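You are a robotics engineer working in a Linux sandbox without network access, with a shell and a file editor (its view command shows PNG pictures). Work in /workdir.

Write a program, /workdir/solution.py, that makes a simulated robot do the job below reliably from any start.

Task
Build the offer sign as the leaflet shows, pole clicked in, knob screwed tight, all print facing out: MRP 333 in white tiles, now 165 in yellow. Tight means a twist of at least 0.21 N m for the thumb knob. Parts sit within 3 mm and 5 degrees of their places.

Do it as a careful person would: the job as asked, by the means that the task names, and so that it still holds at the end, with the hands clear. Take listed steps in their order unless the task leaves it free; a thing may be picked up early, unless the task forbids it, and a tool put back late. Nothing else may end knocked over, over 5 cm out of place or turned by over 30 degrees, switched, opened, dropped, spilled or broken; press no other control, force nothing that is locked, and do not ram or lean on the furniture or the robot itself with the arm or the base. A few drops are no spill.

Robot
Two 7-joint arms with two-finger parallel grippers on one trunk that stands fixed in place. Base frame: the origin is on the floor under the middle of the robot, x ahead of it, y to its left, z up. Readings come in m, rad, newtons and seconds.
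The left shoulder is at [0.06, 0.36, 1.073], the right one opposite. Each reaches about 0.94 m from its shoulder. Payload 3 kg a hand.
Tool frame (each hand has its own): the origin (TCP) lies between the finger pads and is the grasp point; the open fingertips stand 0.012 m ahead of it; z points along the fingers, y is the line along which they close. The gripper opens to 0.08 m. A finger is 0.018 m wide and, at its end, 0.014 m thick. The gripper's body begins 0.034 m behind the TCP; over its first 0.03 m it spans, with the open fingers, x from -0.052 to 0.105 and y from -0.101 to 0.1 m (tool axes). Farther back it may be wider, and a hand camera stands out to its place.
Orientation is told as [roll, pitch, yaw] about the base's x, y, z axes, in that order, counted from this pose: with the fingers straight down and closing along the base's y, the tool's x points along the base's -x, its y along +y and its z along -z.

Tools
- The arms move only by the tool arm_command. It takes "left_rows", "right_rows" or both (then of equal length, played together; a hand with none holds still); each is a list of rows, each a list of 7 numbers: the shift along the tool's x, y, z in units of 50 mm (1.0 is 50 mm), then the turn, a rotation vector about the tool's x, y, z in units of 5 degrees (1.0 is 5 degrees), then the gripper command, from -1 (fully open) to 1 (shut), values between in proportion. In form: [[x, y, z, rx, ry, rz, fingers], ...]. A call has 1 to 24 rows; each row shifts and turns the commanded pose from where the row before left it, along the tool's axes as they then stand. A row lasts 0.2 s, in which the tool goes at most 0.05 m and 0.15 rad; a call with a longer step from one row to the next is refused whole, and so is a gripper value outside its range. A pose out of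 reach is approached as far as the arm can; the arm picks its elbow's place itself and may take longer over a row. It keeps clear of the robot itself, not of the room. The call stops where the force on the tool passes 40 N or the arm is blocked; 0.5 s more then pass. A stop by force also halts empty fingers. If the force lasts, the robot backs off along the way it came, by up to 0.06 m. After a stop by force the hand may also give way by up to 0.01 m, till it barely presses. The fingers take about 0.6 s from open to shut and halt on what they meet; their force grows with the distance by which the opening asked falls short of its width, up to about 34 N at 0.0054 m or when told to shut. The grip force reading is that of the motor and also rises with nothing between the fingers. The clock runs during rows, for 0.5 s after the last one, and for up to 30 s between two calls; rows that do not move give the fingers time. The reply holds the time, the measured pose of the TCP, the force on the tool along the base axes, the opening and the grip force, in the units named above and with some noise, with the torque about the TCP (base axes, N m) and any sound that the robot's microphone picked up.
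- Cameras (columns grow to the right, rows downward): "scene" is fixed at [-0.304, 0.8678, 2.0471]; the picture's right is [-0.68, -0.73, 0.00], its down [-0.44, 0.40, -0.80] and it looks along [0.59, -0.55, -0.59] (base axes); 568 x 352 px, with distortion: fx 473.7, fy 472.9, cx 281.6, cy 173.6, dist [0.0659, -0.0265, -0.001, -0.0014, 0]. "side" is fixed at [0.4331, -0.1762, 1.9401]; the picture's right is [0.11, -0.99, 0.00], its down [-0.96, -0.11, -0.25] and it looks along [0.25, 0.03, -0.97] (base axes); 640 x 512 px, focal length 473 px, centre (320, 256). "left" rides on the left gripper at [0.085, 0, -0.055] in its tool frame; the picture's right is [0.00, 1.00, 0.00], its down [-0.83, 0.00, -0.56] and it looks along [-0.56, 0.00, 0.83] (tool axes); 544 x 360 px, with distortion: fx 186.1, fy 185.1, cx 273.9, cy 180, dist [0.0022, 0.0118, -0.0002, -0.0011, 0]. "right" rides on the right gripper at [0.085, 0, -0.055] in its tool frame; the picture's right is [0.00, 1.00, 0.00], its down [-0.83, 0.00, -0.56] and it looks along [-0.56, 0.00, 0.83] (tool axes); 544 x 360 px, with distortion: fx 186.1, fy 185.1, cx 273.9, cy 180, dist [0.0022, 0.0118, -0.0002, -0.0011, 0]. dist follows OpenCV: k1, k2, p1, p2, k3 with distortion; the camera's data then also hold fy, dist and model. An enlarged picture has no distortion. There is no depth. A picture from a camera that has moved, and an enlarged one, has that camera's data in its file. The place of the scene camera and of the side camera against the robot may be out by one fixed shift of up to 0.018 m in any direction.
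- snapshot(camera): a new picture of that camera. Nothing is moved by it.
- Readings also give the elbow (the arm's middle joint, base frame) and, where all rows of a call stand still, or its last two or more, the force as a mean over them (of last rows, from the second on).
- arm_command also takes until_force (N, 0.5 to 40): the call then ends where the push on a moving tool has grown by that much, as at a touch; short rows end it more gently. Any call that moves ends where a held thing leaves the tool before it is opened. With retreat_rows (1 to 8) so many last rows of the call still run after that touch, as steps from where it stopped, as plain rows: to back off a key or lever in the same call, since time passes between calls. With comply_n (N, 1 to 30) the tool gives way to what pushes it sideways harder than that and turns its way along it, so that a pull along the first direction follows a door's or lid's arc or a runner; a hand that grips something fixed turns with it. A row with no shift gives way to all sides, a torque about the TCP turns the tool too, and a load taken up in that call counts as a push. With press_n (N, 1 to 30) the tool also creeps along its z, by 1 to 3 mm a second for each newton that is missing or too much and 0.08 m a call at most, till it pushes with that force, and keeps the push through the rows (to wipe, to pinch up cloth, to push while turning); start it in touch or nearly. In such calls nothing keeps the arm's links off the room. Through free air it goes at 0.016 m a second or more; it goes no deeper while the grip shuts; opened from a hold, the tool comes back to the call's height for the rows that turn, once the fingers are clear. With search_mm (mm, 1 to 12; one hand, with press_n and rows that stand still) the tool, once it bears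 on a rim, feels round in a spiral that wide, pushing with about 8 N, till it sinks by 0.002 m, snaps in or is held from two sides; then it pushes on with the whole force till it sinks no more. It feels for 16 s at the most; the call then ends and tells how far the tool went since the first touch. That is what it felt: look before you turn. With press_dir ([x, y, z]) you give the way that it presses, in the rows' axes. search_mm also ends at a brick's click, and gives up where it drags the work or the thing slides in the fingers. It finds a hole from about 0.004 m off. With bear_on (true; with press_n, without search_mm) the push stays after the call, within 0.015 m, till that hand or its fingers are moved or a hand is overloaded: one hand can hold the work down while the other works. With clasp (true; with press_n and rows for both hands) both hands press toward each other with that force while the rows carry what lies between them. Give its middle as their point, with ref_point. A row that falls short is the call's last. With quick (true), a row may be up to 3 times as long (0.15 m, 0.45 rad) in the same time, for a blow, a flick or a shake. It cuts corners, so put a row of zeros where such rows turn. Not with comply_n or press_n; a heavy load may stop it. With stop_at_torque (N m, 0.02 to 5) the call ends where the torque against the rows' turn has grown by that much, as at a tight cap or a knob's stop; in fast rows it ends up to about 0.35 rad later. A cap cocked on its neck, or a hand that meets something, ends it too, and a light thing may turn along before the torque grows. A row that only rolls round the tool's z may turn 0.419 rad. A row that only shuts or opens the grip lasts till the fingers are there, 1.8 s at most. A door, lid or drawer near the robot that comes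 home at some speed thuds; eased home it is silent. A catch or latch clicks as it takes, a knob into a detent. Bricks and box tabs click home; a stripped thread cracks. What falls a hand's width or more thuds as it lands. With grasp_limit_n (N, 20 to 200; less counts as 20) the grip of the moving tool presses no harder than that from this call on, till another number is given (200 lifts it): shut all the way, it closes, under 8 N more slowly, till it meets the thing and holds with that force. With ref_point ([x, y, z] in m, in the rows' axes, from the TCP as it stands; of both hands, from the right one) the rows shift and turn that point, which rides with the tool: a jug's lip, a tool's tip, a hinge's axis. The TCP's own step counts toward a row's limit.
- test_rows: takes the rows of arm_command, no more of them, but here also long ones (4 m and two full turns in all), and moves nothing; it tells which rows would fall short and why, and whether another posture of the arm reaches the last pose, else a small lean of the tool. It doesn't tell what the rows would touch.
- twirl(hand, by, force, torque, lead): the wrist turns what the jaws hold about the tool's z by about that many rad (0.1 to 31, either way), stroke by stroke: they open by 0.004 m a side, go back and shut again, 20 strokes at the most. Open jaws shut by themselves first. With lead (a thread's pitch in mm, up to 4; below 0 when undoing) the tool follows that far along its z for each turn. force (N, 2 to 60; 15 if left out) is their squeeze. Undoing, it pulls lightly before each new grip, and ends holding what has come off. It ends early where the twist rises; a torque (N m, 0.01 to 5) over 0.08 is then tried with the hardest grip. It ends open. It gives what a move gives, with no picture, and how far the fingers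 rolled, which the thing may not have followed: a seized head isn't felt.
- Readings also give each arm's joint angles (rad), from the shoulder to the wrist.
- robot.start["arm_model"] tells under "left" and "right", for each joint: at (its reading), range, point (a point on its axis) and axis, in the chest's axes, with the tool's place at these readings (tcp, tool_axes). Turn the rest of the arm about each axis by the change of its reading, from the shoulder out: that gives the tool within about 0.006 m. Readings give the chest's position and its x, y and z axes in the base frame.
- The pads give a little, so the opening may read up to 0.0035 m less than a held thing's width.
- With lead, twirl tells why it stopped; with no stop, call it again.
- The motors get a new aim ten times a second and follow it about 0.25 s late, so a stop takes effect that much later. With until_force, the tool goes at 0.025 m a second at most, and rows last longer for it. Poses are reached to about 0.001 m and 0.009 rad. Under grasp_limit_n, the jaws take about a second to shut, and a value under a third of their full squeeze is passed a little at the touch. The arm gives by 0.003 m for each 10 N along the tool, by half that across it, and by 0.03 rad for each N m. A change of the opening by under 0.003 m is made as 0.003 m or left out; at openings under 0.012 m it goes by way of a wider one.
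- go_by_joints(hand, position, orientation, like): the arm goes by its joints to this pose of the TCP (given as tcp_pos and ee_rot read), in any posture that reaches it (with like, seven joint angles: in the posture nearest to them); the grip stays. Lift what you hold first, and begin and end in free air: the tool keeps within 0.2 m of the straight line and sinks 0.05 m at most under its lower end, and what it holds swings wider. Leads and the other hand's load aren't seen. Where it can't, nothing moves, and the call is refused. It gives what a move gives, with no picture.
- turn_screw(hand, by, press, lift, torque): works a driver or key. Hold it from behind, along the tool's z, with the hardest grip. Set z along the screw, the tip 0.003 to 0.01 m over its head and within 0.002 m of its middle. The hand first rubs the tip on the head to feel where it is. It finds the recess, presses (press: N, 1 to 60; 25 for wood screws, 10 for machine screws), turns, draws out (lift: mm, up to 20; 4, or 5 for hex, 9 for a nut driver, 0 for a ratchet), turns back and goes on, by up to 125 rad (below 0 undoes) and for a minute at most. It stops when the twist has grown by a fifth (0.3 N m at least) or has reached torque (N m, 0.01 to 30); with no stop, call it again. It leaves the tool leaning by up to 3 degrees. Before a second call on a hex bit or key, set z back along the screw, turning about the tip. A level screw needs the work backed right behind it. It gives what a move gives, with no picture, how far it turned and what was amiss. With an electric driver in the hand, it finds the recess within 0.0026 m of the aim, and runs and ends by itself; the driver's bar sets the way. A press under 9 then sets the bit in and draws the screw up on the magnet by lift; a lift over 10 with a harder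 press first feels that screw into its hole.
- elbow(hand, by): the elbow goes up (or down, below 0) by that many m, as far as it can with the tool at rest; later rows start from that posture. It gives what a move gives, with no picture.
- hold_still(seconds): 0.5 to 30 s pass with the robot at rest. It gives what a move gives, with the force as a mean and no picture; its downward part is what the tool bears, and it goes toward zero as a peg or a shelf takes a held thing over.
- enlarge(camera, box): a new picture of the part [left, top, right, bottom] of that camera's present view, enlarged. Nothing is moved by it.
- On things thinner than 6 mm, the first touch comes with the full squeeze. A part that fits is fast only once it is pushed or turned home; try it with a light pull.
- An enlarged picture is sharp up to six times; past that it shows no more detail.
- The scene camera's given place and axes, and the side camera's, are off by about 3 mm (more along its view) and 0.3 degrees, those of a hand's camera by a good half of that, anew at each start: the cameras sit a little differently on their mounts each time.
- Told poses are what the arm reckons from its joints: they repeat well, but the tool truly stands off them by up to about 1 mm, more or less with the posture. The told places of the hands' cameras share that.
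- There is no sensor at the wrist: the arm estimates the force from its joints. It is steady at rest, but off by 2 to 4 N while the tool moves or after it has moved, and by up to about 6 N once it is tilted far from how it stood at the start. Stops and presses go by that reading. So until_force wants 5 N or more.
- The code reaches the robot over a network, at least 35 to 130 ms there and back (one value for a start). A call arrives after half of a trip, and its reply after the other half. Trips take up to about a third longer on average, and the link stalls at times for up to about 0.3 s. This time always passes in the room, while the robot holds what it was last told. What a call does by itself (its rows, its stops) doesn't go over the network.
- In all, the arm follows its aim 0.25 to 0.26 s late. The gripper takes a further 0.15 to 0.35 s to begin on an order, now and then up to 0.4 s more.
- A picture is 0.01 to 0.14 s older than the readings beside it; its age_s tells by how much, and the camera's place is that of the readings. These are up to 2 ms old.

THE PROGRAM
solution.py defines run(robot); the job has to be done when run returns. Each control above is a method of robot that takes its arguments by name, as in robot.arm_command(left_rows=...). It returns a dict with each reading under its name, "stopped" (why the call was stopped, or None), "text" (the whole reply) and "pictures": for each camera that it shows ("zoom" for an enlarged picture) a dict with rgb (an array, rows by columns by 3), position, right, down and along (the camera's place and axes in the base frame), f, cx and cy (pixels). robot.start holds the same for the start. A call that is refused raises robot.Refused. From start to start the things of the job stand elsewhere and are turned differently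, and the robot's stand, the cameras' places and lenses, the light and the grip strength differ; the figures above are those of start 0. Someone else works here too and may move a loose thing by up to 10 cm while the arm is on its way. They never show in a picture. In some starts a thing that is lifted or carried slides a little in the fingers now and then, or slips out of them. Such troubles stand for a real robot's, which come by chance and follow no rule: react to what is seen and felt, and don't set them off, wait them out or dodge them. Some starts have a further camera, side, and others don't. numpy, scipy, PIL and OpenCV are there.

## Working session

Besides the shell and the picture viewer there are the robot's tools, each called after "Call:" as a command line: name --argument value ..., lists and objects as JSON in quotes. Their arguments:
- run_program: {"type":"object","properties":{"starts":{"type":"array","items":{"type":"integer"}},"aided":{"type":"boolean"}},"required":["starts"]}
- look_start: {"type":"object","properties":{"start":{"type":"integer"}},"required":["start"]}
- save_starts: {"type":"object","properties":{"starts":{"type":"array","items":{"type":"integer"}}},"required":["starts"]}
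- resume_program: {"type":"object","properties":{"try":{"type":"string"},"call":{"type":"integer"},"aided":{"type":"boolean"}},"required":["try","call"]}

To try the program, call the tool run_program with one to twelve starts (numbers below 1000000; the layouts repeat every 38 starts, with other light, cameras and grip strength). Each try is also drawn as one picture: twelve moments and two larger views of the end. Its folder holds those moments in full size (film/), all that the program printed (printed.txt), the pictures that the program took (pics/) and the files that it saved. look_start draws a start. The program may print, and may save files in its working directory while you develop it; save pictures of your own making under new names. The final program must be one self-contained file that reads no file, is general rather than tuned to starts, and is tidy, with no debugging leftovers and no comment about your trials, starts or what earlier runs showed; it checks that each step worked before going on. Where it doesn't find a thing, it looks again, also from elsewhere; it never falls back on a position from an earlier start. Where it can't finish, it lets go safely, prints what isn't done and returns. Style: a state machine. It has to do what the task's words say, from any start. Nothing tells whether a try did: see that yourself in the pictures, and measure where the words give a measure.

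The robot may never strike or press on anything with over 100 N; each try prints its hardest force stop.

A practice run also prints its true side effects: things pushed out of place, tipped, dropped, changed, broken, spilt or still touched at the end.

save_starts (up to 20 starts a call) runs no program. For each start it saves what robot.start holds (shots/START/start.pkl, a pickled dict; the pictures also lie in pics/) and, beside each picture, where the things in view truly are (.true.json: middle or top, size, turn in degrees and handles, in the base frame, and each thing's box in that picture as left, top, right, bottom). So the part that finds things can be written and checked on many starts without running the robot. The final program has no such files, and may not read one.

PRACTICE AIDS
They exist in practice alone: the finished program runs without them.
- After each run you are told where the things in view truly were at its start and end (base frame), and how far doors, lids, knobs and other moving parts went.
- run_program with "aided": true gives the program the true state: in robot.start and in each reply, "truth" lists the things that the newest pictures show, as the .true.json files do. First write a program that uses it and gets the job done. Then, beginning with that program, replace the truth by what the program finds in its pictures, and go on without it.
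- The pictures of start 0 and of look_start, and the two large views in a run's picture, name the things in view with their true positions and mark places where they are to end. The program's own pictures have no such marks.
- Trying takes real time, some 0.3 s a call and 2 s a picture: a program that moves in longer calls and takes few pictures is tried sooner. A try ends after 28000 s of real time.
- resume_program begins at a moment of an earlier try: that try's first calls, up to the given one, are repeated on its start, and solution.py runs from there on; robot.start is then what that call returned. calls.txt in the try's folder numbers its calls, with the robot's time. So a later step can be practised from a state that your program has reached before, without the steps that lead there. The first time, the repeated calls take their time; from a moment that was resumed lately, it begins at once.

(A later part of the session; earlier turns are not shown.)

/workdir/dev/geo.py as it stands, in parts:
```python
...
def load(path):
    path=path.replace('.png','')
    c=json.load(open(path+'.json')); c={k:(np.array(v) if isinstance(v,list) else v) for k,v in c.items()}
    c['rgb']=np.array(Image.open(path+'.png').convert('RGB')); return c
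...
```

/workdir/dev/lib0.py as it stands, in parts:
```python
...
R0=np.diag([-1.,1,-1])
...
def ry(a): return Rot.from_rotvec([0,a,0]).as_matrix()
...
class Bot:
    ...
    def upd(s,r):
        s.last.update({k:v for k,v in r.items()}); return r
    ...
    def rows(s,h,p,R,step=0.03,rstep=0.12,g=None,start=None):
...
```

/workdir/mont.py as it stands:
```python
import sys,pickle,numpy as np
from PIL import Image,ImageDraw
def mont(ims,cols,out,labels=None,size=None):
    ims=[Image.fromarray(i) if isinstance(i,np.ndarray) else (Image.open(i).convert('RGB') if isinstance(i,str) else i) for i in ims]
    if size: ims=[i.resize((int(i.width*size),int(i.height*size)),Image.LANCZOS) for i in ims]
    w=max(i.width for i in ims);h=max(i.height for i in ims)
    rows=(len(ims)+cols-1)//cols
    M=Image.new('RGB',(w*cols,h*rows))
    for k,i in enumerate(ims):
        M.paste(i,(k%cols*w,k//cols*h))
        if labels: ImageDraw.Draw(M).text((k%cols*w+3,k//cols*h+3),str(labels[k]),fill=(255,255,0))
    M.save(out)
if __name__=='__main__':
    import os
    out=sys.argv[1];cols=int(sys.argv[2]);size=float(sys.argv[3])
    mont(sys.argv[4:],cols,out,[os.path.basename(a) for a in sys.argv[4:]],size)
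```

View /workdir/v/b.png

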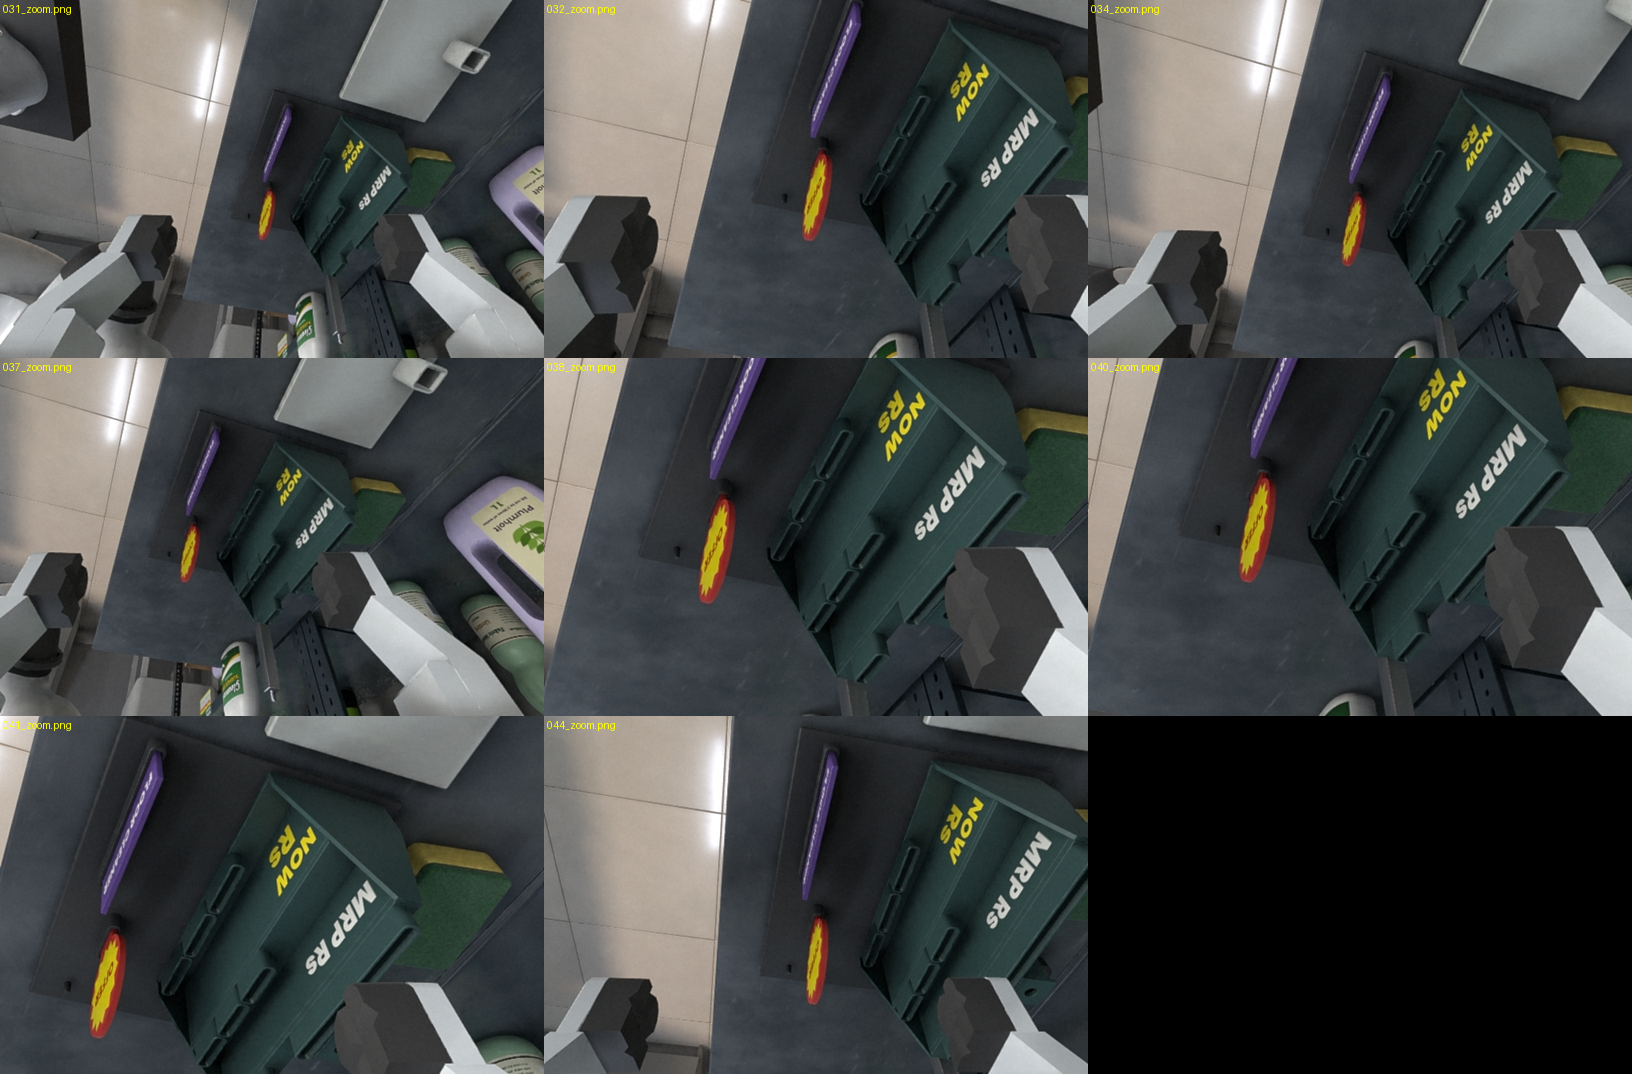

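```bash
cd /workdir && python3 mont.py v/b.png 3 1.0 runs/010_start21/pics/0{03,04,05,07,09,11}_*.png
```

```text
(no output)
```

View /workdir/v/b.png

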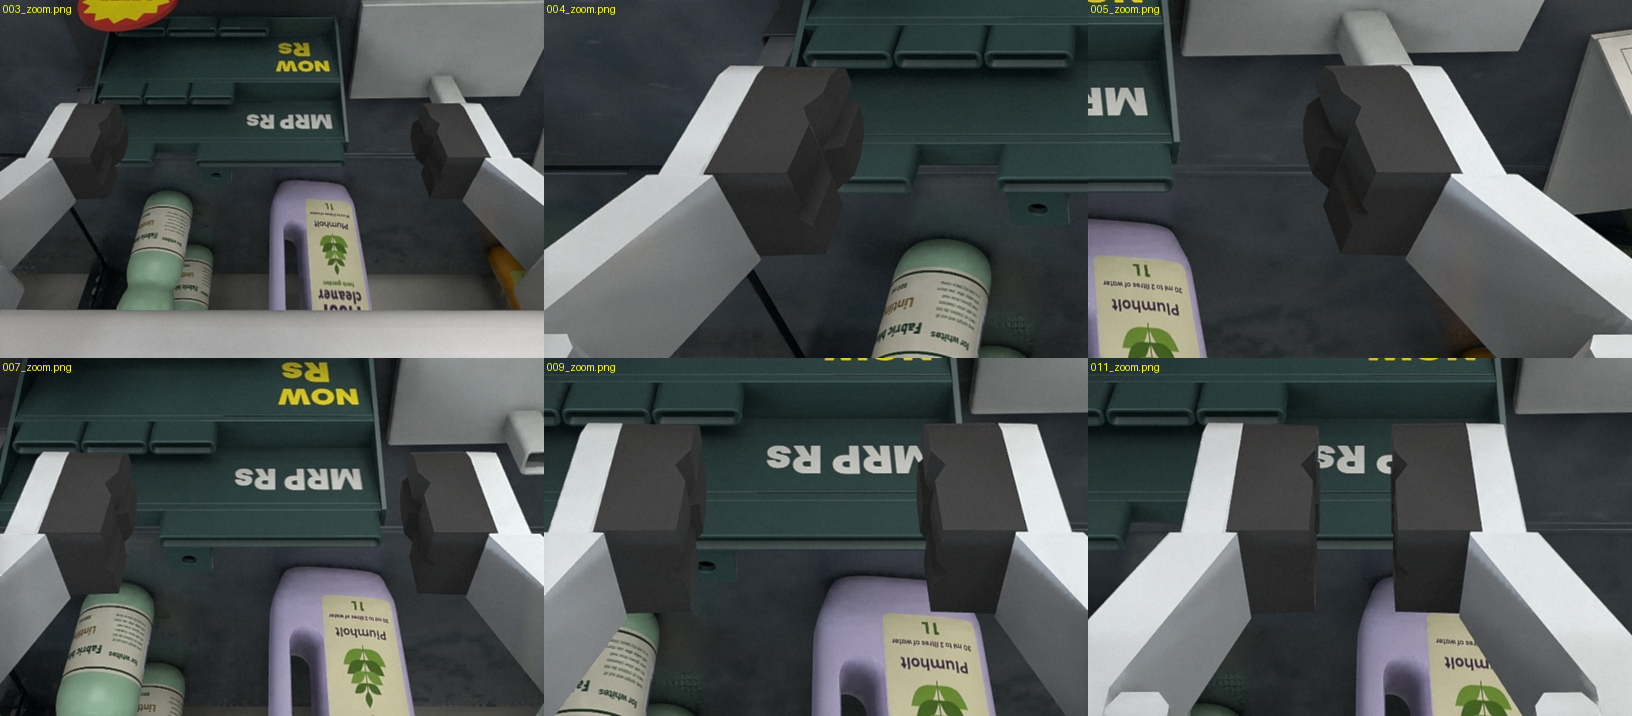

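```bash
cd /workdir && python3 - <<'E'
import pickle,numpy as np
np.set_printoptions(precision=4,suppress=True,linewidth=160)
d=pickle.load(open('shots/0/start.pkl','rb'))
for k,v in d.items():
    if k=='pictures':
        for n,p in v.items(): print(n,{a:(b if a!='rgb' else b.shape) for a,b in p.items()})
    elif k=='arm_model':
        for h in v:
            print(h)
            x=v[h]
            if isinstance(x,dict):
                for a,b in x.items():
                    if isinstance(b,list) and isinstance(b[0],dict):
                        for j in b: print('   ',j)
                    else: print('  ',a,b)
            else: print(x)
    elif k!='text': print(k,v)
P=np.array([[*(d:=pickle.load(open(f'shots/{s}/start.pkl','rb')))['left_tcp_pos'],*d['right_tcp_pos'],*d['left_ee_rot'],*d['right_ee_rot']] for s in range(38)])
print(P.min(0),P.max(0))
E
```

```text
stopped None
time 0.0
left_tcp_pos [0.5958, 0.2248, 1.1577]
left_ee_rot [0.0, 0.0, 0.0]
left_wrist_force [0.0, 0.0, 0.0]
left_torque [0.0, 0.0, 0.0]
left_finger_gap 0.08
left_grip_force 0.1
left_joint angles [0.138, -0.031, 0.108, 1.881, 0.003, 1.292, 0.244]
left_elbow [0.13, 0.3411, 1.3908]
right_tcp_pos [0.5009, -0.3085, 1.1619]
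right_ee_rot [0.0, 0.0, 0.0]
right_wrist_force [0.0, 0.0, 0.0]
right_torque [0.0, 0.0, 0.0]
right_finger_gap 0.08
right_grip_force 0.1
right_joint angles [0.031, -0.367, 0.073, 2.222, 0.028, 1.286, 0.093]
right_elbow [0.0229, -0.3552, 1.3968]
chest position [-0.0001, -0.0, 1.073]
chest axes [[1.0, 0.0, 0.0], [0.0, 1.0, 0.0], [0.0, 0.0, 1.0]]
scene {'position': array([-0.304 ,  0.8678,  2.0471]), 'right': array([-0.6801, -0.7331,  0.    ]), 'down': array([-0.4351,  0.4036, -0.8049]), 'along': array([ 0.5901, -0.5474, -0.5935]), 'f': 473.7, 'cx': 281.6, 'cy': 173.6, 'fy': 472.9, 'dist': array([ 0.0659, -0.0265, -0.001 , -0.0014,  0.    ]), 'model': 'radial', 'age_s': 0.119, 'rgb': (352, 568, 3)}
right {'position': array([ 0.4164, -0.3094,  1.2177]), 'right': array([-0.0004,  1.    , -0.0005]), 'down': array([0.8263, 0.0006, 0.5632]), 'along': array([ 0.5632, -0.0002, -0.8263]), 'f': 186.1, 'cx': 273.9, 'cy': 180.0, 'fy': 185.1, 'dist': array([ 0.0022,  0.0118, -0.0002, -0.0011,  0.    ]), 'model': 'radial', 'age_s': 0.099, 'rgb': (360, 544, 3)}
left {'position': array([0.5112, 0.2245, 1.2126]), 'right': array([ 0.0003,  1.    , -0.0004]), 'down': array([ 0.8265, -0.0001,  0.563 ]), 'along': array([ 0.563 , -0.0005, -0.8265]), 'f': 186.1, 'cx': 273.9, 'cy': 180.0, 'fy': 185.1, 'dist': array([ 0.0022,  0.0118, -0.0002, -0.0011,  0.    ]), 'model': 'radial', 'age_s': 0.119, 'rgb': (360, 544, 3)}
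side {'position': array([ 0.4331, -0.1762,  1.9401]), 'right': array([ 0.1086, -0.9941,  0.    ]), 'down': array([-0.9629, -0.1052, -0.2487]), 'along': array([ 0.2472,  0.027 , -0.9686]), 'f': 473.4, 'cx': 320.0, 'cy': 256.0, 'age_s': 0.121, 'rgb': (512, 640, 3)}
left
   at [0.13718, -0.03089, 0.10873, 1.88112, 0.00332, 1.29102, 0.24452]
   range [[-2.86234, 2.86234], [-1.72788, 1.72788], [-2.86234, 2.86234], [0.10472, 3.03687], [-2.86234, 2.86234], [-0.57596, 3.12414], [-3.64774, 2.07694]]
   point [[0.06, 0.36, 0.0], [0.06, 0.36, 0.0], [0.0503, 0.3613, 0.3158], [0.1303, 0.3413, 0.3184], [0.5104, 0.246, 0.2917], [0.5104, 0.246, 0.2917], [0.5958, 0.2246, 0.1847]]
   axis [[0.0, 0.0, -1.0], [0.1367, 0.9906, 0.0], [0.0307, -0.0042, -0.9995], [0.2434, 0.9699, 0.0034], [-0.9325, 0.233, 0.276], [0.2425, 0.9702, 0.0001], [-0.0002, -0.0001, 1.0]]
   slides [False, False, False, False, False, False, False]
   tcp [0.5958, 0.2247, 0.0847]
   tool_axes [[-1.0, 0.0004, -0.0002], [0.0004, 1.0, 0.0001], [0.0002, 0.0001, -1.0]]
right
   at [0.03176, -0.36652, 0.0733, 2.22093, 0.02723, 1.28561, 0.09233]
   range [[-2.86234, 2.86234], [-1.72788, 1.72788], [-2.86234, 2.86234], [0.10472, 3.03687], [-2.86234, 2.86234], [-0.57596, 3.12414], [-3.64774, 2.07694]]
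   point [[0.06, -0.36, 0.0], [0.06, -0.36, 0.0], [-0.0532, -0.3636, 0.295], [0.0234, -0.3551, 0.3245], [0.4132, -0.3167, 0.2959], [0.4132, -0.3167, 0.2959], [0.5009, -0.3085, 0.1889]]
   axis [[0.0, 0.0, 1.0], [-0.0317, 0.9995, 0.0], [-0.3582, -0.0114, 0.9336], [-0.1, 0.9946, -0.0263], [0.9557, 0.0887, -0.2807], [-0.0925, 0.9957, -0.0002], [0.0008, -0.0001, -1.0]]
   slides [False, False, False, False, False, False, False]
   tcp [0.501, -0.3085, 0.0889]
   tool_axes [[-1.0, -0.0003, -0.0008], [-0.0003, 1.0, -0.0001], [0.0008, -0.0001, -1.0]]
[ 0.4365  0.1765  1.1175  0.4774 -0.3434  1.1153 -0.002  -0.002  -0.003  -0.002  -0.002  -0.004 ] [ 0.6654  0.3847  1.2123  0.6804 -0.0856  1.2207  0.002   0.002   0.005   0.002   0.002   0.002 ]
```

```bash
cd /workdir && cat > dev/e6.py <<'E'
def run(robot):
    b=Bot(robot)
    R=ry(-15*D)@R0
    L=b.rows('left',[0.52,0.25,1.17],R); Rr=b.rows('right',[0.54,-0.25,1.17],R)
    n=max(len(L),len(Rr)); z=[0,0,0,0,0,0,-1]
    b.upd(robot.arm_command(left_rows=L+[z]*(n-len(L)),right_rows=Rr+[z]*(n-len(Rr))))
    for h in ('left','right'):
        robot.enlarge(camera=h,box=[0,0,544,360])
        robot.enlarge(camera=h,box=[60,40,332,220]); robot.enlarge(camera=h,box=[212,40,484,220])
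        robot.enlarge(camera=h,box=[120,215,240,295]); robot.enlarge(camera=h,box=[304,215,424,295])
E
cat dev/lib0.py dev/e6.py > solution.py
```

```text
(no output)
```

Call:
run_program --starts '[0,1,2,3,4,5,6,7,8,9,10,11]'

```text
start 0: the program ran to its end; ended at 2 s after 11 calls; force stops 0; side effects: none; picture: runs/011_start0/film.png
truly, at the start (base frame, m): sign foot middle [0.785, -0.107, 0.9], turned -101.0 degrees; sign frame middle [0.814, -0.353, 0.944], turned -90.0 degrees; name plate middle [0.695, -0.305, 0.906], turned -90.0 degrees; offer disc middle [0.715, -0.415, 0.929], turned -90.0 degrees; white number three tile middle [0.702, 0.299, 0.905], turned -90.0 degrees; white number three tile middle [0.702, 0.185, 0.905], turned -90.0 degrees; white number three tile middle [0.702, 0.071, 0.905], turned -90.0 degrees; yellow number one tile middle [0.758, 0.185, 0.914], turned -90.0 degrees; yellow number six tile middle [0.758, 0.071, 0.914], turned -90.0 degrees; yellow number five tile middle [0.758, 0.299, 0.914], turned -90.0 degrees; sign pole middle [0.85, -0.493, 0.974], turned -90.0 degrees; thumb knob middle [0.657, -0.395, 0.888], turned -45.0 degrees; white number eight tile middle [0.702, 0.242, 0.905], turned -90.0 degrees; white number two tile middle [0.702, 0.128, 0.905], turned -90.0 degrees; yellow number seven tile middle [0.758, 0.242, 0.914], turned -90.0 degrees; yellow number eight tile middle [0.758, 0.128, 0.914], turned -90.0 degrees
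truly, at the end (base frame, m): sign foot middle [0.785, -0.107, 0.9], turned -101.0 degrees; sign frame middle [0.814, -0.353, 0.944], turned -90.0 degrees; name plate middle [0.695, -0.305, 0.906], turned -90.0 degrees; offer disc middle [0.715, -0.415, 0.929], turned -90.0 degrees; white number three tile middle [0.702, 0.299, 0.905], turned -90.0 degrees; white number three tile middle [0.702, 0.185, 0.905], turned -90.0 degrees; white number three tile middle [0.702, 0.071, 0.905], turned -90.0 degrees; yellow number one tile middle [0.758, 0.185, 0.914], turned -90.0 degrees; yellow number six tile middle [0.758, 0.071, 0.914], turned -90.0 degrees; yellow number five tile middle [0.758, 0.299, 0.914], turned -90.0 degrees; sign pole middle [0.85, -0.493, 0.974], turned -90.0 degrees; thumb knob middle [0.657, -0.395, 0.888], turned -45.0 degrees; white number eight tile middle [0.702, 0.242, 0.905], turned -90.0 degrees; white number two tile middle [0.702, 0.128, 0.905], turned -90.0 degrees; yellow number seven tile middle [0.758, 0.242, 0.914], turned -90.0 degrees; number tile holder middle [0.73, 0.185, 0.887], turned -90.0 degrees

start 1: the program ran to its end; ended at 2 s after 11 calls; force stops 0; side effects: none; picture: runs/011_start1/film.png
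truly, at the start (base frame, m): sign foot middle [0.759, -0.046, 0.9], turned -91.0 degrees; sign frame middle [0.761, -0.287, 0.944], turned -93.0 degrees; name plate middle [0.644, -0.234, 0.906], turned -93.0 degrees; offer disc middle [0.659, -0.344, 0.929], turned -93.0 degrees; white number three tile middle [0.652, 0.349, 0.905], turned -90.0 degrees; white number three tile middle [0.652, 0.235, 0.905], turned -90.0 degrees; white number three tile middle [0.652, 0.121, 0.905], turned -90.0 degrees; yellow number one tile middle [0.708, 0.235, 0.914], turned -90.0 degrees; yellow number six tile middle [0.708, 0.121, 0.914], turned -90.0 degrees; yellow number five tile middle [0.708, 0.349, 0.914], turned -90.0 degrees; sign pole middle [0.79, -0.429, 0.974], turned -93.0 degrees; thumb knob middle [0.913, -0.4, 0.888], turned -25.0 degrees; white number two tile middle [0.652, 0.178, 0.905], turned -90.0 degrees; white number eight tile middle [0.652, 0.292, 0.905], turned -90.0 degrees; yellow number eight tile middle [0.708, 0.178, 0.914], turned -90.0 degrees; yellow number seven tile middle [0.708, 0.292, 0.914], turned -90.0 degrees
truly, at the end (base frame, m): sign foot middle [0.759, -0.046, 0.9], turned -91.0 degrees; sign frame middle [0.761, -0.287, 0.944], turned -93.0 degrees; name plate middle [0.644, -0.234, 0.906], turned -93.0 degrees; offer disc middle [0.659, -0.344, 0.929], turned -93.0 degrees; white number three tile middle [0.652, 0.349, 0.905], turned -90.0 degrees; white number three tile middle [0.652, 0.235, 0.905], turned -90.0 degrees; white number three tile middle [0.652, 0.121, 0.905], turned -90.0 degrees; yellow number one tile middle [0.708, 0.235, 0.914], turned -90.0 degrees; yellow number six tile middle [0.708, 0.121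, 0.914], turned -90.0 degrees; yellow number five tile middle [0.708, 0.349, 0.914], turned -90.0 degrees; sign pole middle [0.79, -0.429, 0.974], turned -93.0 degrees; thumb knob middle [0.913, -0.4, 0.888], turned -25.0 degrees; white number eight tile middle [0.652, 0.292, 0.905], turned -90.0 degrees; white number two tile middle [0.652, 0.178, 0.905], turned -90.0 degrees; yellow number seven tile middle [0.708, 0.292, 0.914], turned -90.0 degrees; yellow number eight tile middle [0.708, 0.178, 0.914], turned -90.0 degrees

start 2: the program ran to its end; ended at 3 s after 11 calls; force stops 0; side effects: none; picture: runs/011_start2/film.png
truly, at the start (base frame, m): sign foot middle [0.764, 0.04, 0.9], turned -75.0 degrees; sign frame middle [0.814, -0.203, 0.944], turned -90.0 degrees; name plate middle [0.695, -0.155, 0.906], turned -90.0 degrees; offer disc middle [0.715, -0.265, 0.929], turned -90.0 degrees; white number three tile middle [0.702, 0.449, 0.905], turned -90.0 degrees; white number three tile middle [0.702, 0.335, 0.905], turned -90.0 degrees; white number three tile middle [0.702, 0.221, 0.905], turned -90.0 degrees; yellow number one tile middle [0.758, 0.335, 0.914], turned -90.0 degrees; yellow number six tile middle [0.758, 0.221, 0.914], turned -90.0 degrees; yellow number five tile middle [0.758, 0.449, 0.914], turned -90.0 degrees; sign pole middle [0.85, -0.343, 0.974], turned -90.0 degrees; thumb knob middle [0.882, -0.422, 0.888], turned 46.0 degrees; white number eight tile middle [0.702, 0.392, 0.905], turned -90.0 degrees; white number two tile middle [0.702, 0.278, 0.905], turned -90.0 degrees; yellow number seven tile middle [0.758, 0.392, 0.914], turned -90.0 degrees; number tile holder middle [0.73, 0.335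, 0.887], turned -90.0 degrees
truly, at the end (base frame, m): sign foot middle [0.764, 0.04, 0.9], turned -75.0 degrees; sign frame middle [0.814, -0.203, 0.944], turned -90.0 degrees; name plate middle [0.695, -0.155, 0.906], turned -90.0 degrees; offer disc middle [0.715, -0.265, 0.929], turned -90.0 degrees; white number three tile middle [0.702, 0.449, 0.905], turned -90.0 degrees; white number three tile middle [0.702, 0.335, 0.905], turned -90.0 degrees; white number three tile middle [0.702, 0.221, 0.905], turned -90.0 degrees; yellow number one tile middle [0.758, 0.335, 0.914], turned -90.0 degrees; yellow number six tile middle [0.758, 0.221, 0.914], turned -90.0 degrees; yellow number five tile middle [0.758, 0.449, 0.914], turned -90.0 degrees; sign pole middle [0.85, -0.343, 0.974], turned -90.0 degrees; thumb knob middle [0.882, -0.422, 0.888], turned 46.0 degrees; white number two tile middle [0.702, 0.278, 0.905], turned -90.0 degrees; yellow number eight tile middle [0.758, 0.278, 0.914], turned -90.0 degrees; white number eight tile middle [0.702, 0.392, 0.905], turned -90.0 degrees; number tile holder middle [0.73, 0.335, 0.887], turned -90.0 degrees

start 3: the program ran to its end; ended at 2 s after 11 calls; force stops 0; side effects: none; picture: runs/011_start3/film.png
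truly, at the start (base frame, m): sign foot middle [0.776, -0.02, 0.9], turned -86.0 degrees; sign frame middle [0.814, -0.253, 0.944], turned -90.0 degrees; name plate middle [0.695, -0.205, 0.906], turned -90.0 degrees; offer disc middle [0.715, -0.315, 0.929], turned -90.0 degrees; white number three tile middle [0.702, 0.399, 0.905], turned -90.0 degrees; white number three tile middle [0.702, 0.285, 0.905], turned -90.0 degrees; white number three tile middle [0.702, 0.171, 0.905], turned -90.0 degrees; yellow number one tile middle [0.758, 0.285, 0.914], turned -90.0 degrees; yellow number six tile middle [0.758, 0.171, 0.914], turned -90.0 degrees; yellow number five tile middle [0.758, 0.399, 0.914], turned -90.0 degrees; sign pole middle [0.85, -0.393, 0.974], turned -90.0 degrees; thumb knob middle [0.696, -0.474, 0.888], turned -43.0 degrees; white number eight tile middle [0.702, 0.342, 0.905], turned -90.0 degrees; white number two tile middle [0.702, 0.228, 0.905], turned -90.0 degrees; yellow number seven tile middle [0.758, 0.342, 0.914], turned -90.0 degrees; yellow number eight tile middle [0.758, 0.228, 0.914], turned -90.0 degrees
truly, at the end (base frame, m): sign foot middle [0.776, -0.02, 0.9], turned -86.0 degrees; sign frame middle [0.814, -0.253, 0.944], turned -90.0 degrees; name plate middle [0.695, -0.205, 0.906], turned -90.0 degrees; offer disc middle [0.715, -0.315, 0.929], turned -90.0 degrees; white number three tile middle [0.702, 0.399, 0.905], turned -90.0 degrees; white number three tile middle [0.702, 0.285, 0.905], turned -90.0 degrees; white number three tile middle [0.702, 0.171, 0.905], turned -90.0 degrees; yellow number one tile middle [0.758, 0.285, 0.914], turned -90.0 degrees; yellow number six tile middle [0.758, 0.171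, 0.914], turned -90.0 degrees; yellow number five tile middle [0.758, 0.399, 0.914], turned -90.0 degrees; sign pole middle [0.85, -0.393, 0.974], turned -90.0 degrees; thumb knob middle [0.696, -0.474, 0.888], turned -43.0 degrees; white number two tile middle [0.702, 0.228, 0.905], turned -90.0 degrees; white number eight tile middle [0.702, 0.342, 0.905], turned -90.0 degrees; yellow number eight tile middle [0.758, 0.228, 0.914], turned -90.0 degrees; number tile holder middle [0.73, 0.285, 0.887], turned -90.0 degrees

start 4: the program ran to its end; ended at 2 s after 11 calls; force stops 0; side effects: none; picture: runs/011_start4/film.png
truly, at the start (base frame, m): sign foot middle [0.746, 0.04, 0.9], turned -94.0 degrees; sign frame middle [0.767, -0.218, 0.944], turned -90.0 degrees; name plate middle [0.648, -0.171, 0.906], turned -90.0 degrees; offer disc middle [0.669, -0.281, 0.929], turned -90.0 degrees; white number three tile middle [0.652, 0.449, 0.905], turned -90.0 degrees; white number three tile middle [0.652, 0.335, 0.905], turned -90.0 degrees; white number three tile middle [0.652, 0.221, 0.905], turned -90.0 degrees; yellow number one tile middle [0.708, 0.335, 0.914], turned -90.0 degrees; yellow number six tile middle [0.708, 0.221, 0.914], turned -90.0 degrees; yellow number five tile middle [0.708, 0.449, 0.914], turned -90.0 degrees; sign pole middle [0.804, -0.358, 0.974], turned -90.0 degrees; thumb knob middle [0.911, -0.294, 0.888], turned -79.0 degrees; white number eight tile middle [0.652, 0.392, 0.905], turned -90.0 degrees; white number two tile middle [0.652, 0.278, 0.905], turned -90.0 degrees; yellow number seven tile middle [0.708, 0.392, 0.914], turned -90.0 degrees; number tile holder middle [0.68, 0.335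, 0.887], turned -90.0 degrees
truly, at the end (base frame, m): sign foot middle [0.746, 0.04, 0.9], turned -94.0 degrees; sign frame middle [0.767, -0.218, 0.944], turned -90.0 degrees; name plate middle [0.648, -0.171, 0.906], turned -90.0 degrees; offer disc middle [0.669, -0.281, 0.929], turned -90.0 degrees; white number three tile middle [0.652, 0.449, 0.905], turned -90.0 degrees; white number three tile middle [0.652, 0.335, 0.905], turned -90.0 degrees; white number three tile middle [0.652, 0.221, 0.905], turned -90.0 degrees; yellow number one tile middle [0.708, 0.335, 0.914], turned -90.0 degrees; yellow number six tile middle [0.708, 0.221, 0.914], turned -90.0 degrees; yellow number five tile middle [0.708, 0.449, 0.914], turned -90.0 degrees; sign pole middle [0.804, -0.358, 0.974], turned -90.0 degrees; thumb knob middle [0.911, -0.294, 0.888], turned -79.0 degrees; white number two tile middle [0.652, 0.278, 0.905], turned -90.0 degrees; yellow number eight tile middle [0.708, 0.278, 0.914], turned -90.0 degrees; white number eight tile middle [0.652, 0.392, 0.905], turned -90.0 degrees; number tile holder middle [0.68, 0.335, 0.887], turned -90.0 degrees

start 5: the program ran to its end; ended at 3 s after 11 calls; force stops 0; side effects: none; picture: runs/011_start5/film.png
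truly, at the start (base frame, m): sign foot middle [0.74, -0.008, 0.9], turned -90.0 degrees; sign frame middle [0.763, -0.296, 0.944], turned 85.0 degrees; name plate middle [0.648, -0.231, 0.906], turned -97.0 degrees; offer disc middle [0.654, -0.343, 0.929], turned -97.0 degrees; white number three tile middle [0.652, 0.399, 0.905], turned -90.0 degrees; white number three tile middle [0.652, 0.285, 0.905], turned -90.0 degrees; white number three tile middle [0.652, 0.171, 0.905], turned -90.0 degrees; yellow number one tile middle [0.708, 0.285, 0.914], turned -90.0 degrees; yellow number six tile middle [0.708, 0.171, 0.914], turned -90.0 degrees; yellow number five tile middle [0.708, 0.399, 0.914], turned -90.0 degrees; sign pole middle [0.778, -0.437, 0.974], turned -97.0 degrees; thumb knob middle [0.681, -0.221, 0.896], turned 79.0 degrees; sign parts holder middle [0.713, -0.31, 0.895], turned -97.0 degrees; white number two tile middle [0.652, 0.228, 0.905], turned -90.0 degrees; white number eight tile middle [0.652, 0.342, 0.905], turned -90.0 degrees; sponge middle [0.885, -0.21, 0.892]
truly, at the end (base frame, m): sign foot middle [0.74, -0.008, 0.9], turned -90.0 degrees; sign frame middle [0.763, -0.296, 0.944], turned 85.0 degrees; name plate middle [0.648, -0.231, 0.906], turned -97.0 degrees; offer disc middle [0.654, -0.343, 0.929], turned -97.0 degrees; white number three tile middle [0.652, 0.399, 0.905], turned -90.0 degrees; white number three tile middle [0.652, 0.285, 0.905], turned -90.0 degrees; white number three tile middle [0.652, 0.171, 0.905], turned -90.0 degrees; yellow number one tile middle [0.708, 0.285, 0.914], turned -90.0 degrees; yellow number six tile middle [0.708, 0.171, 0.914], turned -90.0 degrees; yellow number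 five tile middle [0.708, 0.399, 0.914], turned -90.0 degrees; sign pole middle [0.778, -0.437, 0.974], turned -97.0 degrees; thumb knob middle [0.681, -0.221, 0.896], turned 79.0 degrees; white number two tile middle [0.652, 0.228, 0.905], turned -90.0 degrees; white number eight tile middle [0.652, 0.342, 0.905], turned -90.0 degrees; yellow number eight tile middle [0.708, 0.228, 0.914], turned -90.0 degrees; yellow number seven tile middle [0.708, 0.342, 0.914], turned -90.0 degrees

start 6: the program ran to its end; ended at 3 s after 11 calls; force stops 0; side effects: none; picture: runs/011_start6/film.png
truly, at the start (base frame, m): sign foot middle [0.709, 0.092, 0.9], turned -103.0 degrees; sign frame middle [0.764, -0.153, 0.944], turned -90.0 degrees; name plate middle [0.645, -0.105, 0.906], turned -90.0 degrees; offer disc middle [0.665, -0.215, 0.929], turned -90.0 degrees; white number three tile middle [0.652, 0.499, 0.905], turned -90.0 degrees; white number three tile middle [0.652, 0.385, 0.905], turned -90.0 degrees; white number three tile middle [0.652, 0.271, 0.905], turned -90.0 degrees; yellow number one tile middle [0.708, 0.385, 0.914], turned -90.0 degrees; yellow number six tile middle [0.708, 0.271, 0.914], turned -90.0 degrees; yellow number five tile middle [0.708, 0.499, 0.914], turned -90.0 degrees; sign pole middle [0.8, -0.293, 0.974], turned -90.0 degrees; thumb knob middle [0.905, -0.2, 0.888], turned -132.0 degrees; white number two tile middle [0.652, 0.328, 0.905], turned -90.0 degrees; white number eight tile middle [0.652, 0.442, 0.905], turned -90.0 degrees; yellow number eight tile middle [0.708, 0.328, 0.914], turned -90.0 degrees; yellow number seven tile middle [0.708, 0.442, 0.914], turned -90.0 degrees
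truly, at the end (base frame, m): sign foot middle [0.709, 0.092, 0.9], turned -103.0 degrees; sign frame middle [0.764, -0.153, 0.944], turned -90.0 degrees; name plate middle [0.645, -0.105, 0.906], turned -90.0 degrees; offer disc middle [0.665, -0.215, 0.929], turned -90.0 degrees; white number three tile middle [0.652, 0.499, 0.905], turned -90.0 degrees; white number three tile middle [0.652, 0.385, 0.905], turned -90.0 degrees; white number three tile middle [0.652, 0.271, 0.905], turned -90.0 degrees; yellow number one tile middle [0.708, 0.385, 0.914], turned -90.0 degrees; yellow number six tile middle [0.708, 0.271, 0.914], turned -90.0 degrees; yellow number five tile middle [0.708, 0.499, 0.914], turned -90.0 degrees; sign pole middle [0.8, -0.293, 0.974], turned -90.0 degrees; thumb knob middle [0.905, -0.2, 0.888], turned -132.0 degrees; white number two tile middle [0.652, 0.328, 0.905], turned -90.0 degrees; yellow number eight tile middle [0.708, 0.328, 0.914], turned -90.0 degrees; sign parts holder middle [0.72, -0.175, 0.895], turned -90.0 degrees; white number eight tile middle [0.652, 0.442, 0.905], turned -90.0 degrees

start 7: the program ran to its end; ended at 4 s after 11 calls; force stops 0; side effects: none; picture: runs/011_start7/film.png
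truly, at the start (base frame, m): sign foot middle [0.683, 0.031, 0.9], turned -83.0 degrees; sign frame middle [0.714, -0.203, 0.944], turned -90.0 degrees; name plate middle [0.595, -0.155, 0.906], turned -90.0 degrees; offer disc middle [0.615, -0.265, 0.929], turned -90.0 degrees; white number three tile middle [0.602, 0.449, 0.905], turned -90.0 degrees; white number three tile middle [0.602, 0.335, 0.905], turned -90.0 degrees; white number three tile middle [0.602, 0.221, 0.905], turned -90.0 degrees; yellow number one tile middle [0.658, 0.335, 0.914], turned -90.0 degrees; yellow number six tile middle [0.658, 0.221, 0.914], turned -90.0 degrees; yellow number five tile middle [0.658, 0.449, 0.914], turned -90.0 degrees; sign pole middle [0.75, -0.343, 0.974], turned -90.0 degrees; thumb knob middle [0.555, -0.335, 0.888], turned 99.0 degrees; white number two tile middle [0.602, 0.278, 0.905], turned -90.0 degrees; white number eight tile middle [0.602, 0.392, 0.905], turned -90.0 degrees; yellow number eight tile middle [0.658, 0.278, 0.914], turned -90.0 degrees; yellow number seven tile middle [0.658, 0.392, 0.914], turned -90.0 degrees
truly, at the end (base frame, m): sign foot middle [0.683, 0.031, 0.9], turned -83.0 degrees; sign frame middle [0.714, -0.203, 0.944], turned -90.0 degrees; name plate middle [0.595, -0.155, 0.906], turned -90.0 degrees; offer disc middle [0.615, -0.265, 0.929], turned -90.0 degrees; white number three tile middle [0.602, 0.449, 0.905], turned -90.0 degrees; white number three tile middle [0.602, 0.335, 0.905], turned -90.0 degrees; white number three tile middle [0.602, 0.221, 0.905], turned -90.0 degrees; yellow number one tile middle [0.658, 0.335, 0.914], turned -90.0 degrees; yellow number six tile middle [0.658, 0.221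, 0.914], turned -90.0 degrees; yellow number five tile middle [0.658, 0.449, 0.914], turned -90.0 degrees; sign pole middle [0.75, -0.343, 0.974], turned -90.0 degrees; thumb knob middle [0.555, -0.335, 0.888], turned 99.0 degrees; white number two tile middle [0.602, 0.278, 0.905], turned -90.0 degrees; yellow number eight tile middle [0.658, 0.278, 0.914], turned -90.0 degrees; white number eight tile middle [0.602, 0.392, 0.905], turned -90.0 degrees; sign parts holder middle [0.67, -0.225, 0.895], turned -90.0 degrees

start 8: the program ran to its end; ended at 4 s after 11 calls; force stops 0; side effects: none; picture: runs/011_start8/film.png
truly, at the start (base frame, m): sign foot middle [0.677, 0.0, 0.9], turned -94.0 degrees; sign frame middle [0.714, -0.253, 0.944], turned -90.0 degrees; name plate middle [0.595, -0.205, 0.906], turned -90.0 degrees; offer disc middle [0.615, -0.315, 0.929], turned -90.0 degrees; white number three tile middle [0.602, 0.399, 0.905], turned -90.0 degrees; white number three tile middle [0.602, 0.285, 0.905], turned -90.0 degrees; white number three tile middle [0.602, 0.171, 0.905], turned -90.0 degrees; yellow number one tile middle [0.658, 0.285, 0.914], turned -90.0 degrees; yellow number six tile middle [0.658, 0.171, 0.914], turned -90.0 degrees; yellow number five tile middle [0.658, 0.399, 0.914], turned -90.0 degrees; sign pole middle [0.75, -0.393, 0.974], turned -90.0 degrees; thumb knob middle [0.75, -0.457, 0.888], turned -138.0 degrees; sign parts holder middle [0.67, -0.275, 0.895], turned -90.0 degrees; white number two tile middle [0.602, 0.228, 0.905], turned -90.0 degrees; white number eight tile middle [0.602, 0.342, 0.905], turned -90.0 degrees; yellow number eight tile middle [0.658, 0.228, 0.914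], turned -90.0 degrees
truly, at the end (base frame, m): sign foot middle [0.677, 0.0, 0.9], turned -94.0 degrees; sign frame middle [0.714, -0.253, 0.944], turned -90.0 degrees; name plate middle [0.595, -0.205, 0.906], turned -90.0 degrees; offer disc middle [0.615, -0.315, 0.929], turned -90.0 degrees; white number three tile middle [0.602, 0.399, 0.905], turned -90.0 degrees; white number three tile middle [0.602, 0.285, 0.905], turned -90.0 degrees; white number three tile middle [0.602, 0.171, 0.905], turned -90.0 degrees; yellow number one tile middle [0.658, 0.285, 0.914], turned -90.0 degrees; yellow number six tile middle [0.658, 0.171, 0.914], turned -90.0 degrees; yellow number five tile middle [0.658, 0.399, 0.914], turned -90.0 degrees; sign pole middle [0.75, -0.393, 0.974], turned -90.0 degrees; thumb knob middle [0.75, -0.457, 0.888], turned -138.0 degrees; white number two tile middle [0.602, 0.228, 0.905], turned -90.0 degrees; yellow number eight tile middle [0.658, 0.228, 0.914], turned -90.0 degrees; white number eight tile middle [0.602, 0.342, 0.905], turned -90.0 degrees; yellow number seven tile middle [0.658, 0.342, 0.914], turned -90.0 degrees

start 9: the program ran to its end; ended at 3 s after 11 calls; force stops 0; side effects: none; picture: runs/011_start9/film.png
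truly, at the start (base frame, m): sign foot middle [0.772, -0.116, 0.9], turned -83.0 degrees; sign frame middle [0.768, -0.366, 0.944], turned -92.0 degrees; name plate middle [0.651, -0.314, 0.906], turned -92.0 degrees; offer disc middle [0.667, -0.425, 0.929], turned -92.0 degrees; white number three tile middle [0.652, 0.299, 0.905], turned -90.0 degrees; white number three tile middle [0.652, 0.185, 0.905], turned -90.0 degrees; white number three tile middle [0.652, 0.071, 0.905], turned -90.0 degrees; yellow number one tile middle [0.708, 0.185, 0.914], turned -90.0 degrees; yellow number six tile middle [0.708, 0.071, 0.914], turned -90.0 degrees; yellow number five tile middle [0.708, 0.299, 0.914], turned -90.0 degrees; sign pole middle [0.8, -0.507, 0.974], turned -92.0 degrees; thumb knob middle [0.692, -0.506, 0.896], turned -36.0 degrees; white number eight tile middle [0.652, 0.242, 0.905], turned -90.0 degrees; white number two tile middle [0.652, 0.128, 0.905], turned -90.0 degrees; yellow number seven tile middle [0.708, 0.242, 0.914], turned -90.0 degrees; yellow number eight tile middle [0.708, 0.128, 0.914], turned -90.0 degrees
truly, at the end (base frame, m): sign foot middle [0.772, -0.116, 0.9], turned -83.0 degrees; sign frame middle [0.768, -0.366, 0.944], turned -92.0 degrees; name plate middle [0.651, -0.314, 0.906], turned -92.0 degrees; offer disc middle [0.667, -0.425, 0.929], turned -92.0 degrees; white number three tile middle [0.652, 0.299, 0.905], turned -90.0 degrees; white number three tile middle [0.652, 0.185, 0.905], turned -90.0 degrees; white number three tile middle [0.652, 0.071, 0.905], turned -90.0 degrees; yellow number one tile middle [0.708, 0.185, 0.914], turned -90.0 degrees; yellow number six tile middle [0.708,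 0.071, 0.914], turned -90.0 degrees; yellow number five tile middle [0.708, 0.299, 0.914], turned -90.0 degrees; sign pole middle [0.8, -0.507, 0.974], turned -92.0 degrees; thumb knob middle [0.692, -0.506, 0.896], turned -36.0 degrees; white number eight tile middle [0.652, 0.242, 0.905], turned -90.0 degrees; yellow number seven tile middle [0.708, 0.242, 0.914], turned -90.0 degrees; white number two tile middle [0.652, 0.128, 0.905], turned -90.0 degrees; number tile holder middle [0.68, 0.185, 0.887], turned -90.0 degrees

start 10: the program ran to its end; ended at 3 s after 11 calls; force stops 0; side effects: none; picture: runs/011_start10/film.png
truly, at the start (base frame, m): sign foot middle [0.656, 0.087, 0.9], turned -97.0 degrees; sign frame middle [0.679, -0.352, 0.942], turned 90.0 degrees; name plate middle [0.595, -0.105, 0.906], turned -90.0 degrees; offer disc middle [0.615, -0.215, 0.929], turned -90.0 degrees; white number three tile middle [0.602, 0.499, 0.905], turned -90.0 degrees; white number three tile middle [0.602, 0.385, 0.905], turned -90.0 degrees; white number three tile middle [0.602, 0.271, 0.905], turned -90.0 degrees; yellow number one tile middle [0.658, 0.385, 0.914], turned -90.0 degrees; yellow number six tile middle [0.658, 0.271, 0.914], turned -90.0 degrees; yellow number five tile middle [0.658, 0.499, 0.914], turned -90.0 degrees; sign pole middle [0.75, -0.293, 0.974], turned -90.0 degrees; thumb knob middle [0.536, -0.096, 0.888], turned -142.0 degrees; white number two tile middle [0.602, 0.328, 0.905], turned -90.0 degrees; white number eight tile middle [0.602, 0.442, 0.905], turned -90.0 degrees; yellow number eight tile middle [0.658, 0.328, 0.914], turned -90.0 degrees; yellow number seven tile middle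 [0.658, 0.442, 0.914], turned -90.0 degrees
truly, at the end (base frame, m): sign foot middle [0.656, 0.087, 0.9], turned -97.0 degrees; sign frame middle [0.679, -0.352, 0.942], turned 90.0 degrees; name plate middle [0.595, -0.105, 0.906], turned -90.0 degrees; offer disc middle [0.615, -0.215, 0.929], turned -90.0 degrees; white number three tile middle [0.602, 0.499, 0.905], turned -90.0 degrees; white number three tile middle [0.602, 0.385, 0.905], turned -90.0 degrees; white number three tile middle [0.602, 0.271, 0.905], turned -90.0 degrees; yellow number one tile middle [0.658, 0.385, 0.914], turned -90.0 degrees; yellow number six tile middle [0.658, 0.271, 0.914], turned -90.0 degrees; yellow number five tile middle [0.658, 0.499, 0.914], turned -90.0 degrees; sign pole middle [0.75, -0.293, 0.974], turned -90.0 degrees; thumb knob middle [0.536, -0.096, 0.888], turned -142.0 degrees; white number two tile middle [0.602, 0.328, 0.905], turned -90.0 degrees; yellow number eight tile middle [0.658, 0.328, 0.914], turned -90.0 degrees; sign parts holder middle [0.67, -0.175, 0.895], turned -90.0 degrees; number tile holder middle [0.63, 0.385, 0.887], turned -90.0 degrees

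start 11: the program ran to its end; ended at 2 s after 11 calls; force stops 0; side effects: none; picture: runs/011_start11/film.png
truly, at the start (base frame, m): sign foot middle [0.717, -0.109, 0.9], turned -95.0 degrees; sign frame middle [0.849, -0.421, 0.943], turned 2.0 degrees; name plate middle [0.645, -0.305, 0.906], turned -90.0 degrees; offer disc middle [0.665, -0.415, 0.929], turned -90.0 degrees; white number three tile middle [0.652, 0.299, 0.905], turned -90.0 degrees; white number three tile middle [0.652, 0.185, 0.905], turned -90.0 degrees; white number three tile middle [0.652, 0.071, 0.905], turned -90.0 degrees; yellow number one tile middle [0.708, 0.185, 0.914], turned -90.0 degrees; yellow number six tile middle [0.708, 0.071, 0.914], turned -90.0 degrees; yellow number five tile middle [0.708, 0.299, 0.914], turned -90.0 degrees; sign pole middle [0.8, -0.493, 0.974], turned -90.0 degrees; thumb knob middle [0.644, -0.58, 0.888], turned -152.0 degrees; white number eight tile middle [0.652, 0.242, 0.905], turned -90.0 degrees; white number two tile middle [0.652, 0.128, 0.905], turned -90.0 degrees; yellow number seven tile middle [0.708, 0.242, 0.914], turned -90.0 degrees; number tile holder middle [0.68, 0.185, 0.887], turned -90.0 degrees
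truly, at the end (base frame, m): sign foot middle [0.717, -0.109, 0.9], turned -95.0 degrees; sign frame middle [0.849, -0.421, 0.943], turned 2.0 degrees; name plate middle [0.645, -0.305, 0.906], turned -90.0 degrees; offer disc middle [0.665, -0.415, 0.929], turned -90.0 degrees; white number three tile middle [0.652, 0.299, 0.905], turned -90.0 degrees; white number three tile middle [0.652, 0.185, 0.905], turned -90.0 degrees; white number three tile middle [0.652, 0.071, 0.905], turned -90.0 degrees; yellow number one tile middle [0.708, 0.185, 0.914], turned -90.0 degrees; yellow number six tile middle [0.708, 0.071, 0.914], turned -90.0 degrees; yellow number five tile middle [0.708, 0.299, 0.914], turned -90.0 degrees; sign pole middle [0.8, -0.493, 0.974], turned -90.0 degrees; thumb knob middle [0.644, -0.58, 0.888], turned -152.0 degrees; white number eight tile middle [0.652, 0.242, 0.905], turned -90.0 degrees; yellow number seven tile middle [0.708, 0.242, 0.914], turned -90.0 degrees; white number two tile middle [0.652, 0.128, 0.905], turned -90.0 degrees; number tile holder middle [0.68, 0.185, 0.887], turned -90.0 degrees
```

```bash
cd /workdir; ls runs/011_start3/pics/*.png; python3 mont.py v/b.png 3 1.0 runs/011_start{0,5,10}/pics/002_*.png runs/011_start{0,5,10}/pics/007_*.png runs/011_start{0,5,10}/pics/010_*.png
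```

```text
runs/011_start3/pics/000_left.png
runs/011_start3/pics/000_right.png
runs/011_start3/pics/000_scene.png
runs/011_start3/pics/000_side.png
runs/011_start3/pics/002_zoom.png
runs/011_start3/pics/003_zoom.png
runs/011_start3/pics/004_zoom.png
runs/011_start3/pics/005_zoom.png
runs/011_start3/pics/006_zoom.png
runs/011_start3/pics/007_zoom.png
runs/011_start3/pics/008_zoom.png
runs/011_start3/pics/009_zoom.png
runs/011_start3/pics/010_zoom.png
runs/011_start3/pics/011_zoom.png
```

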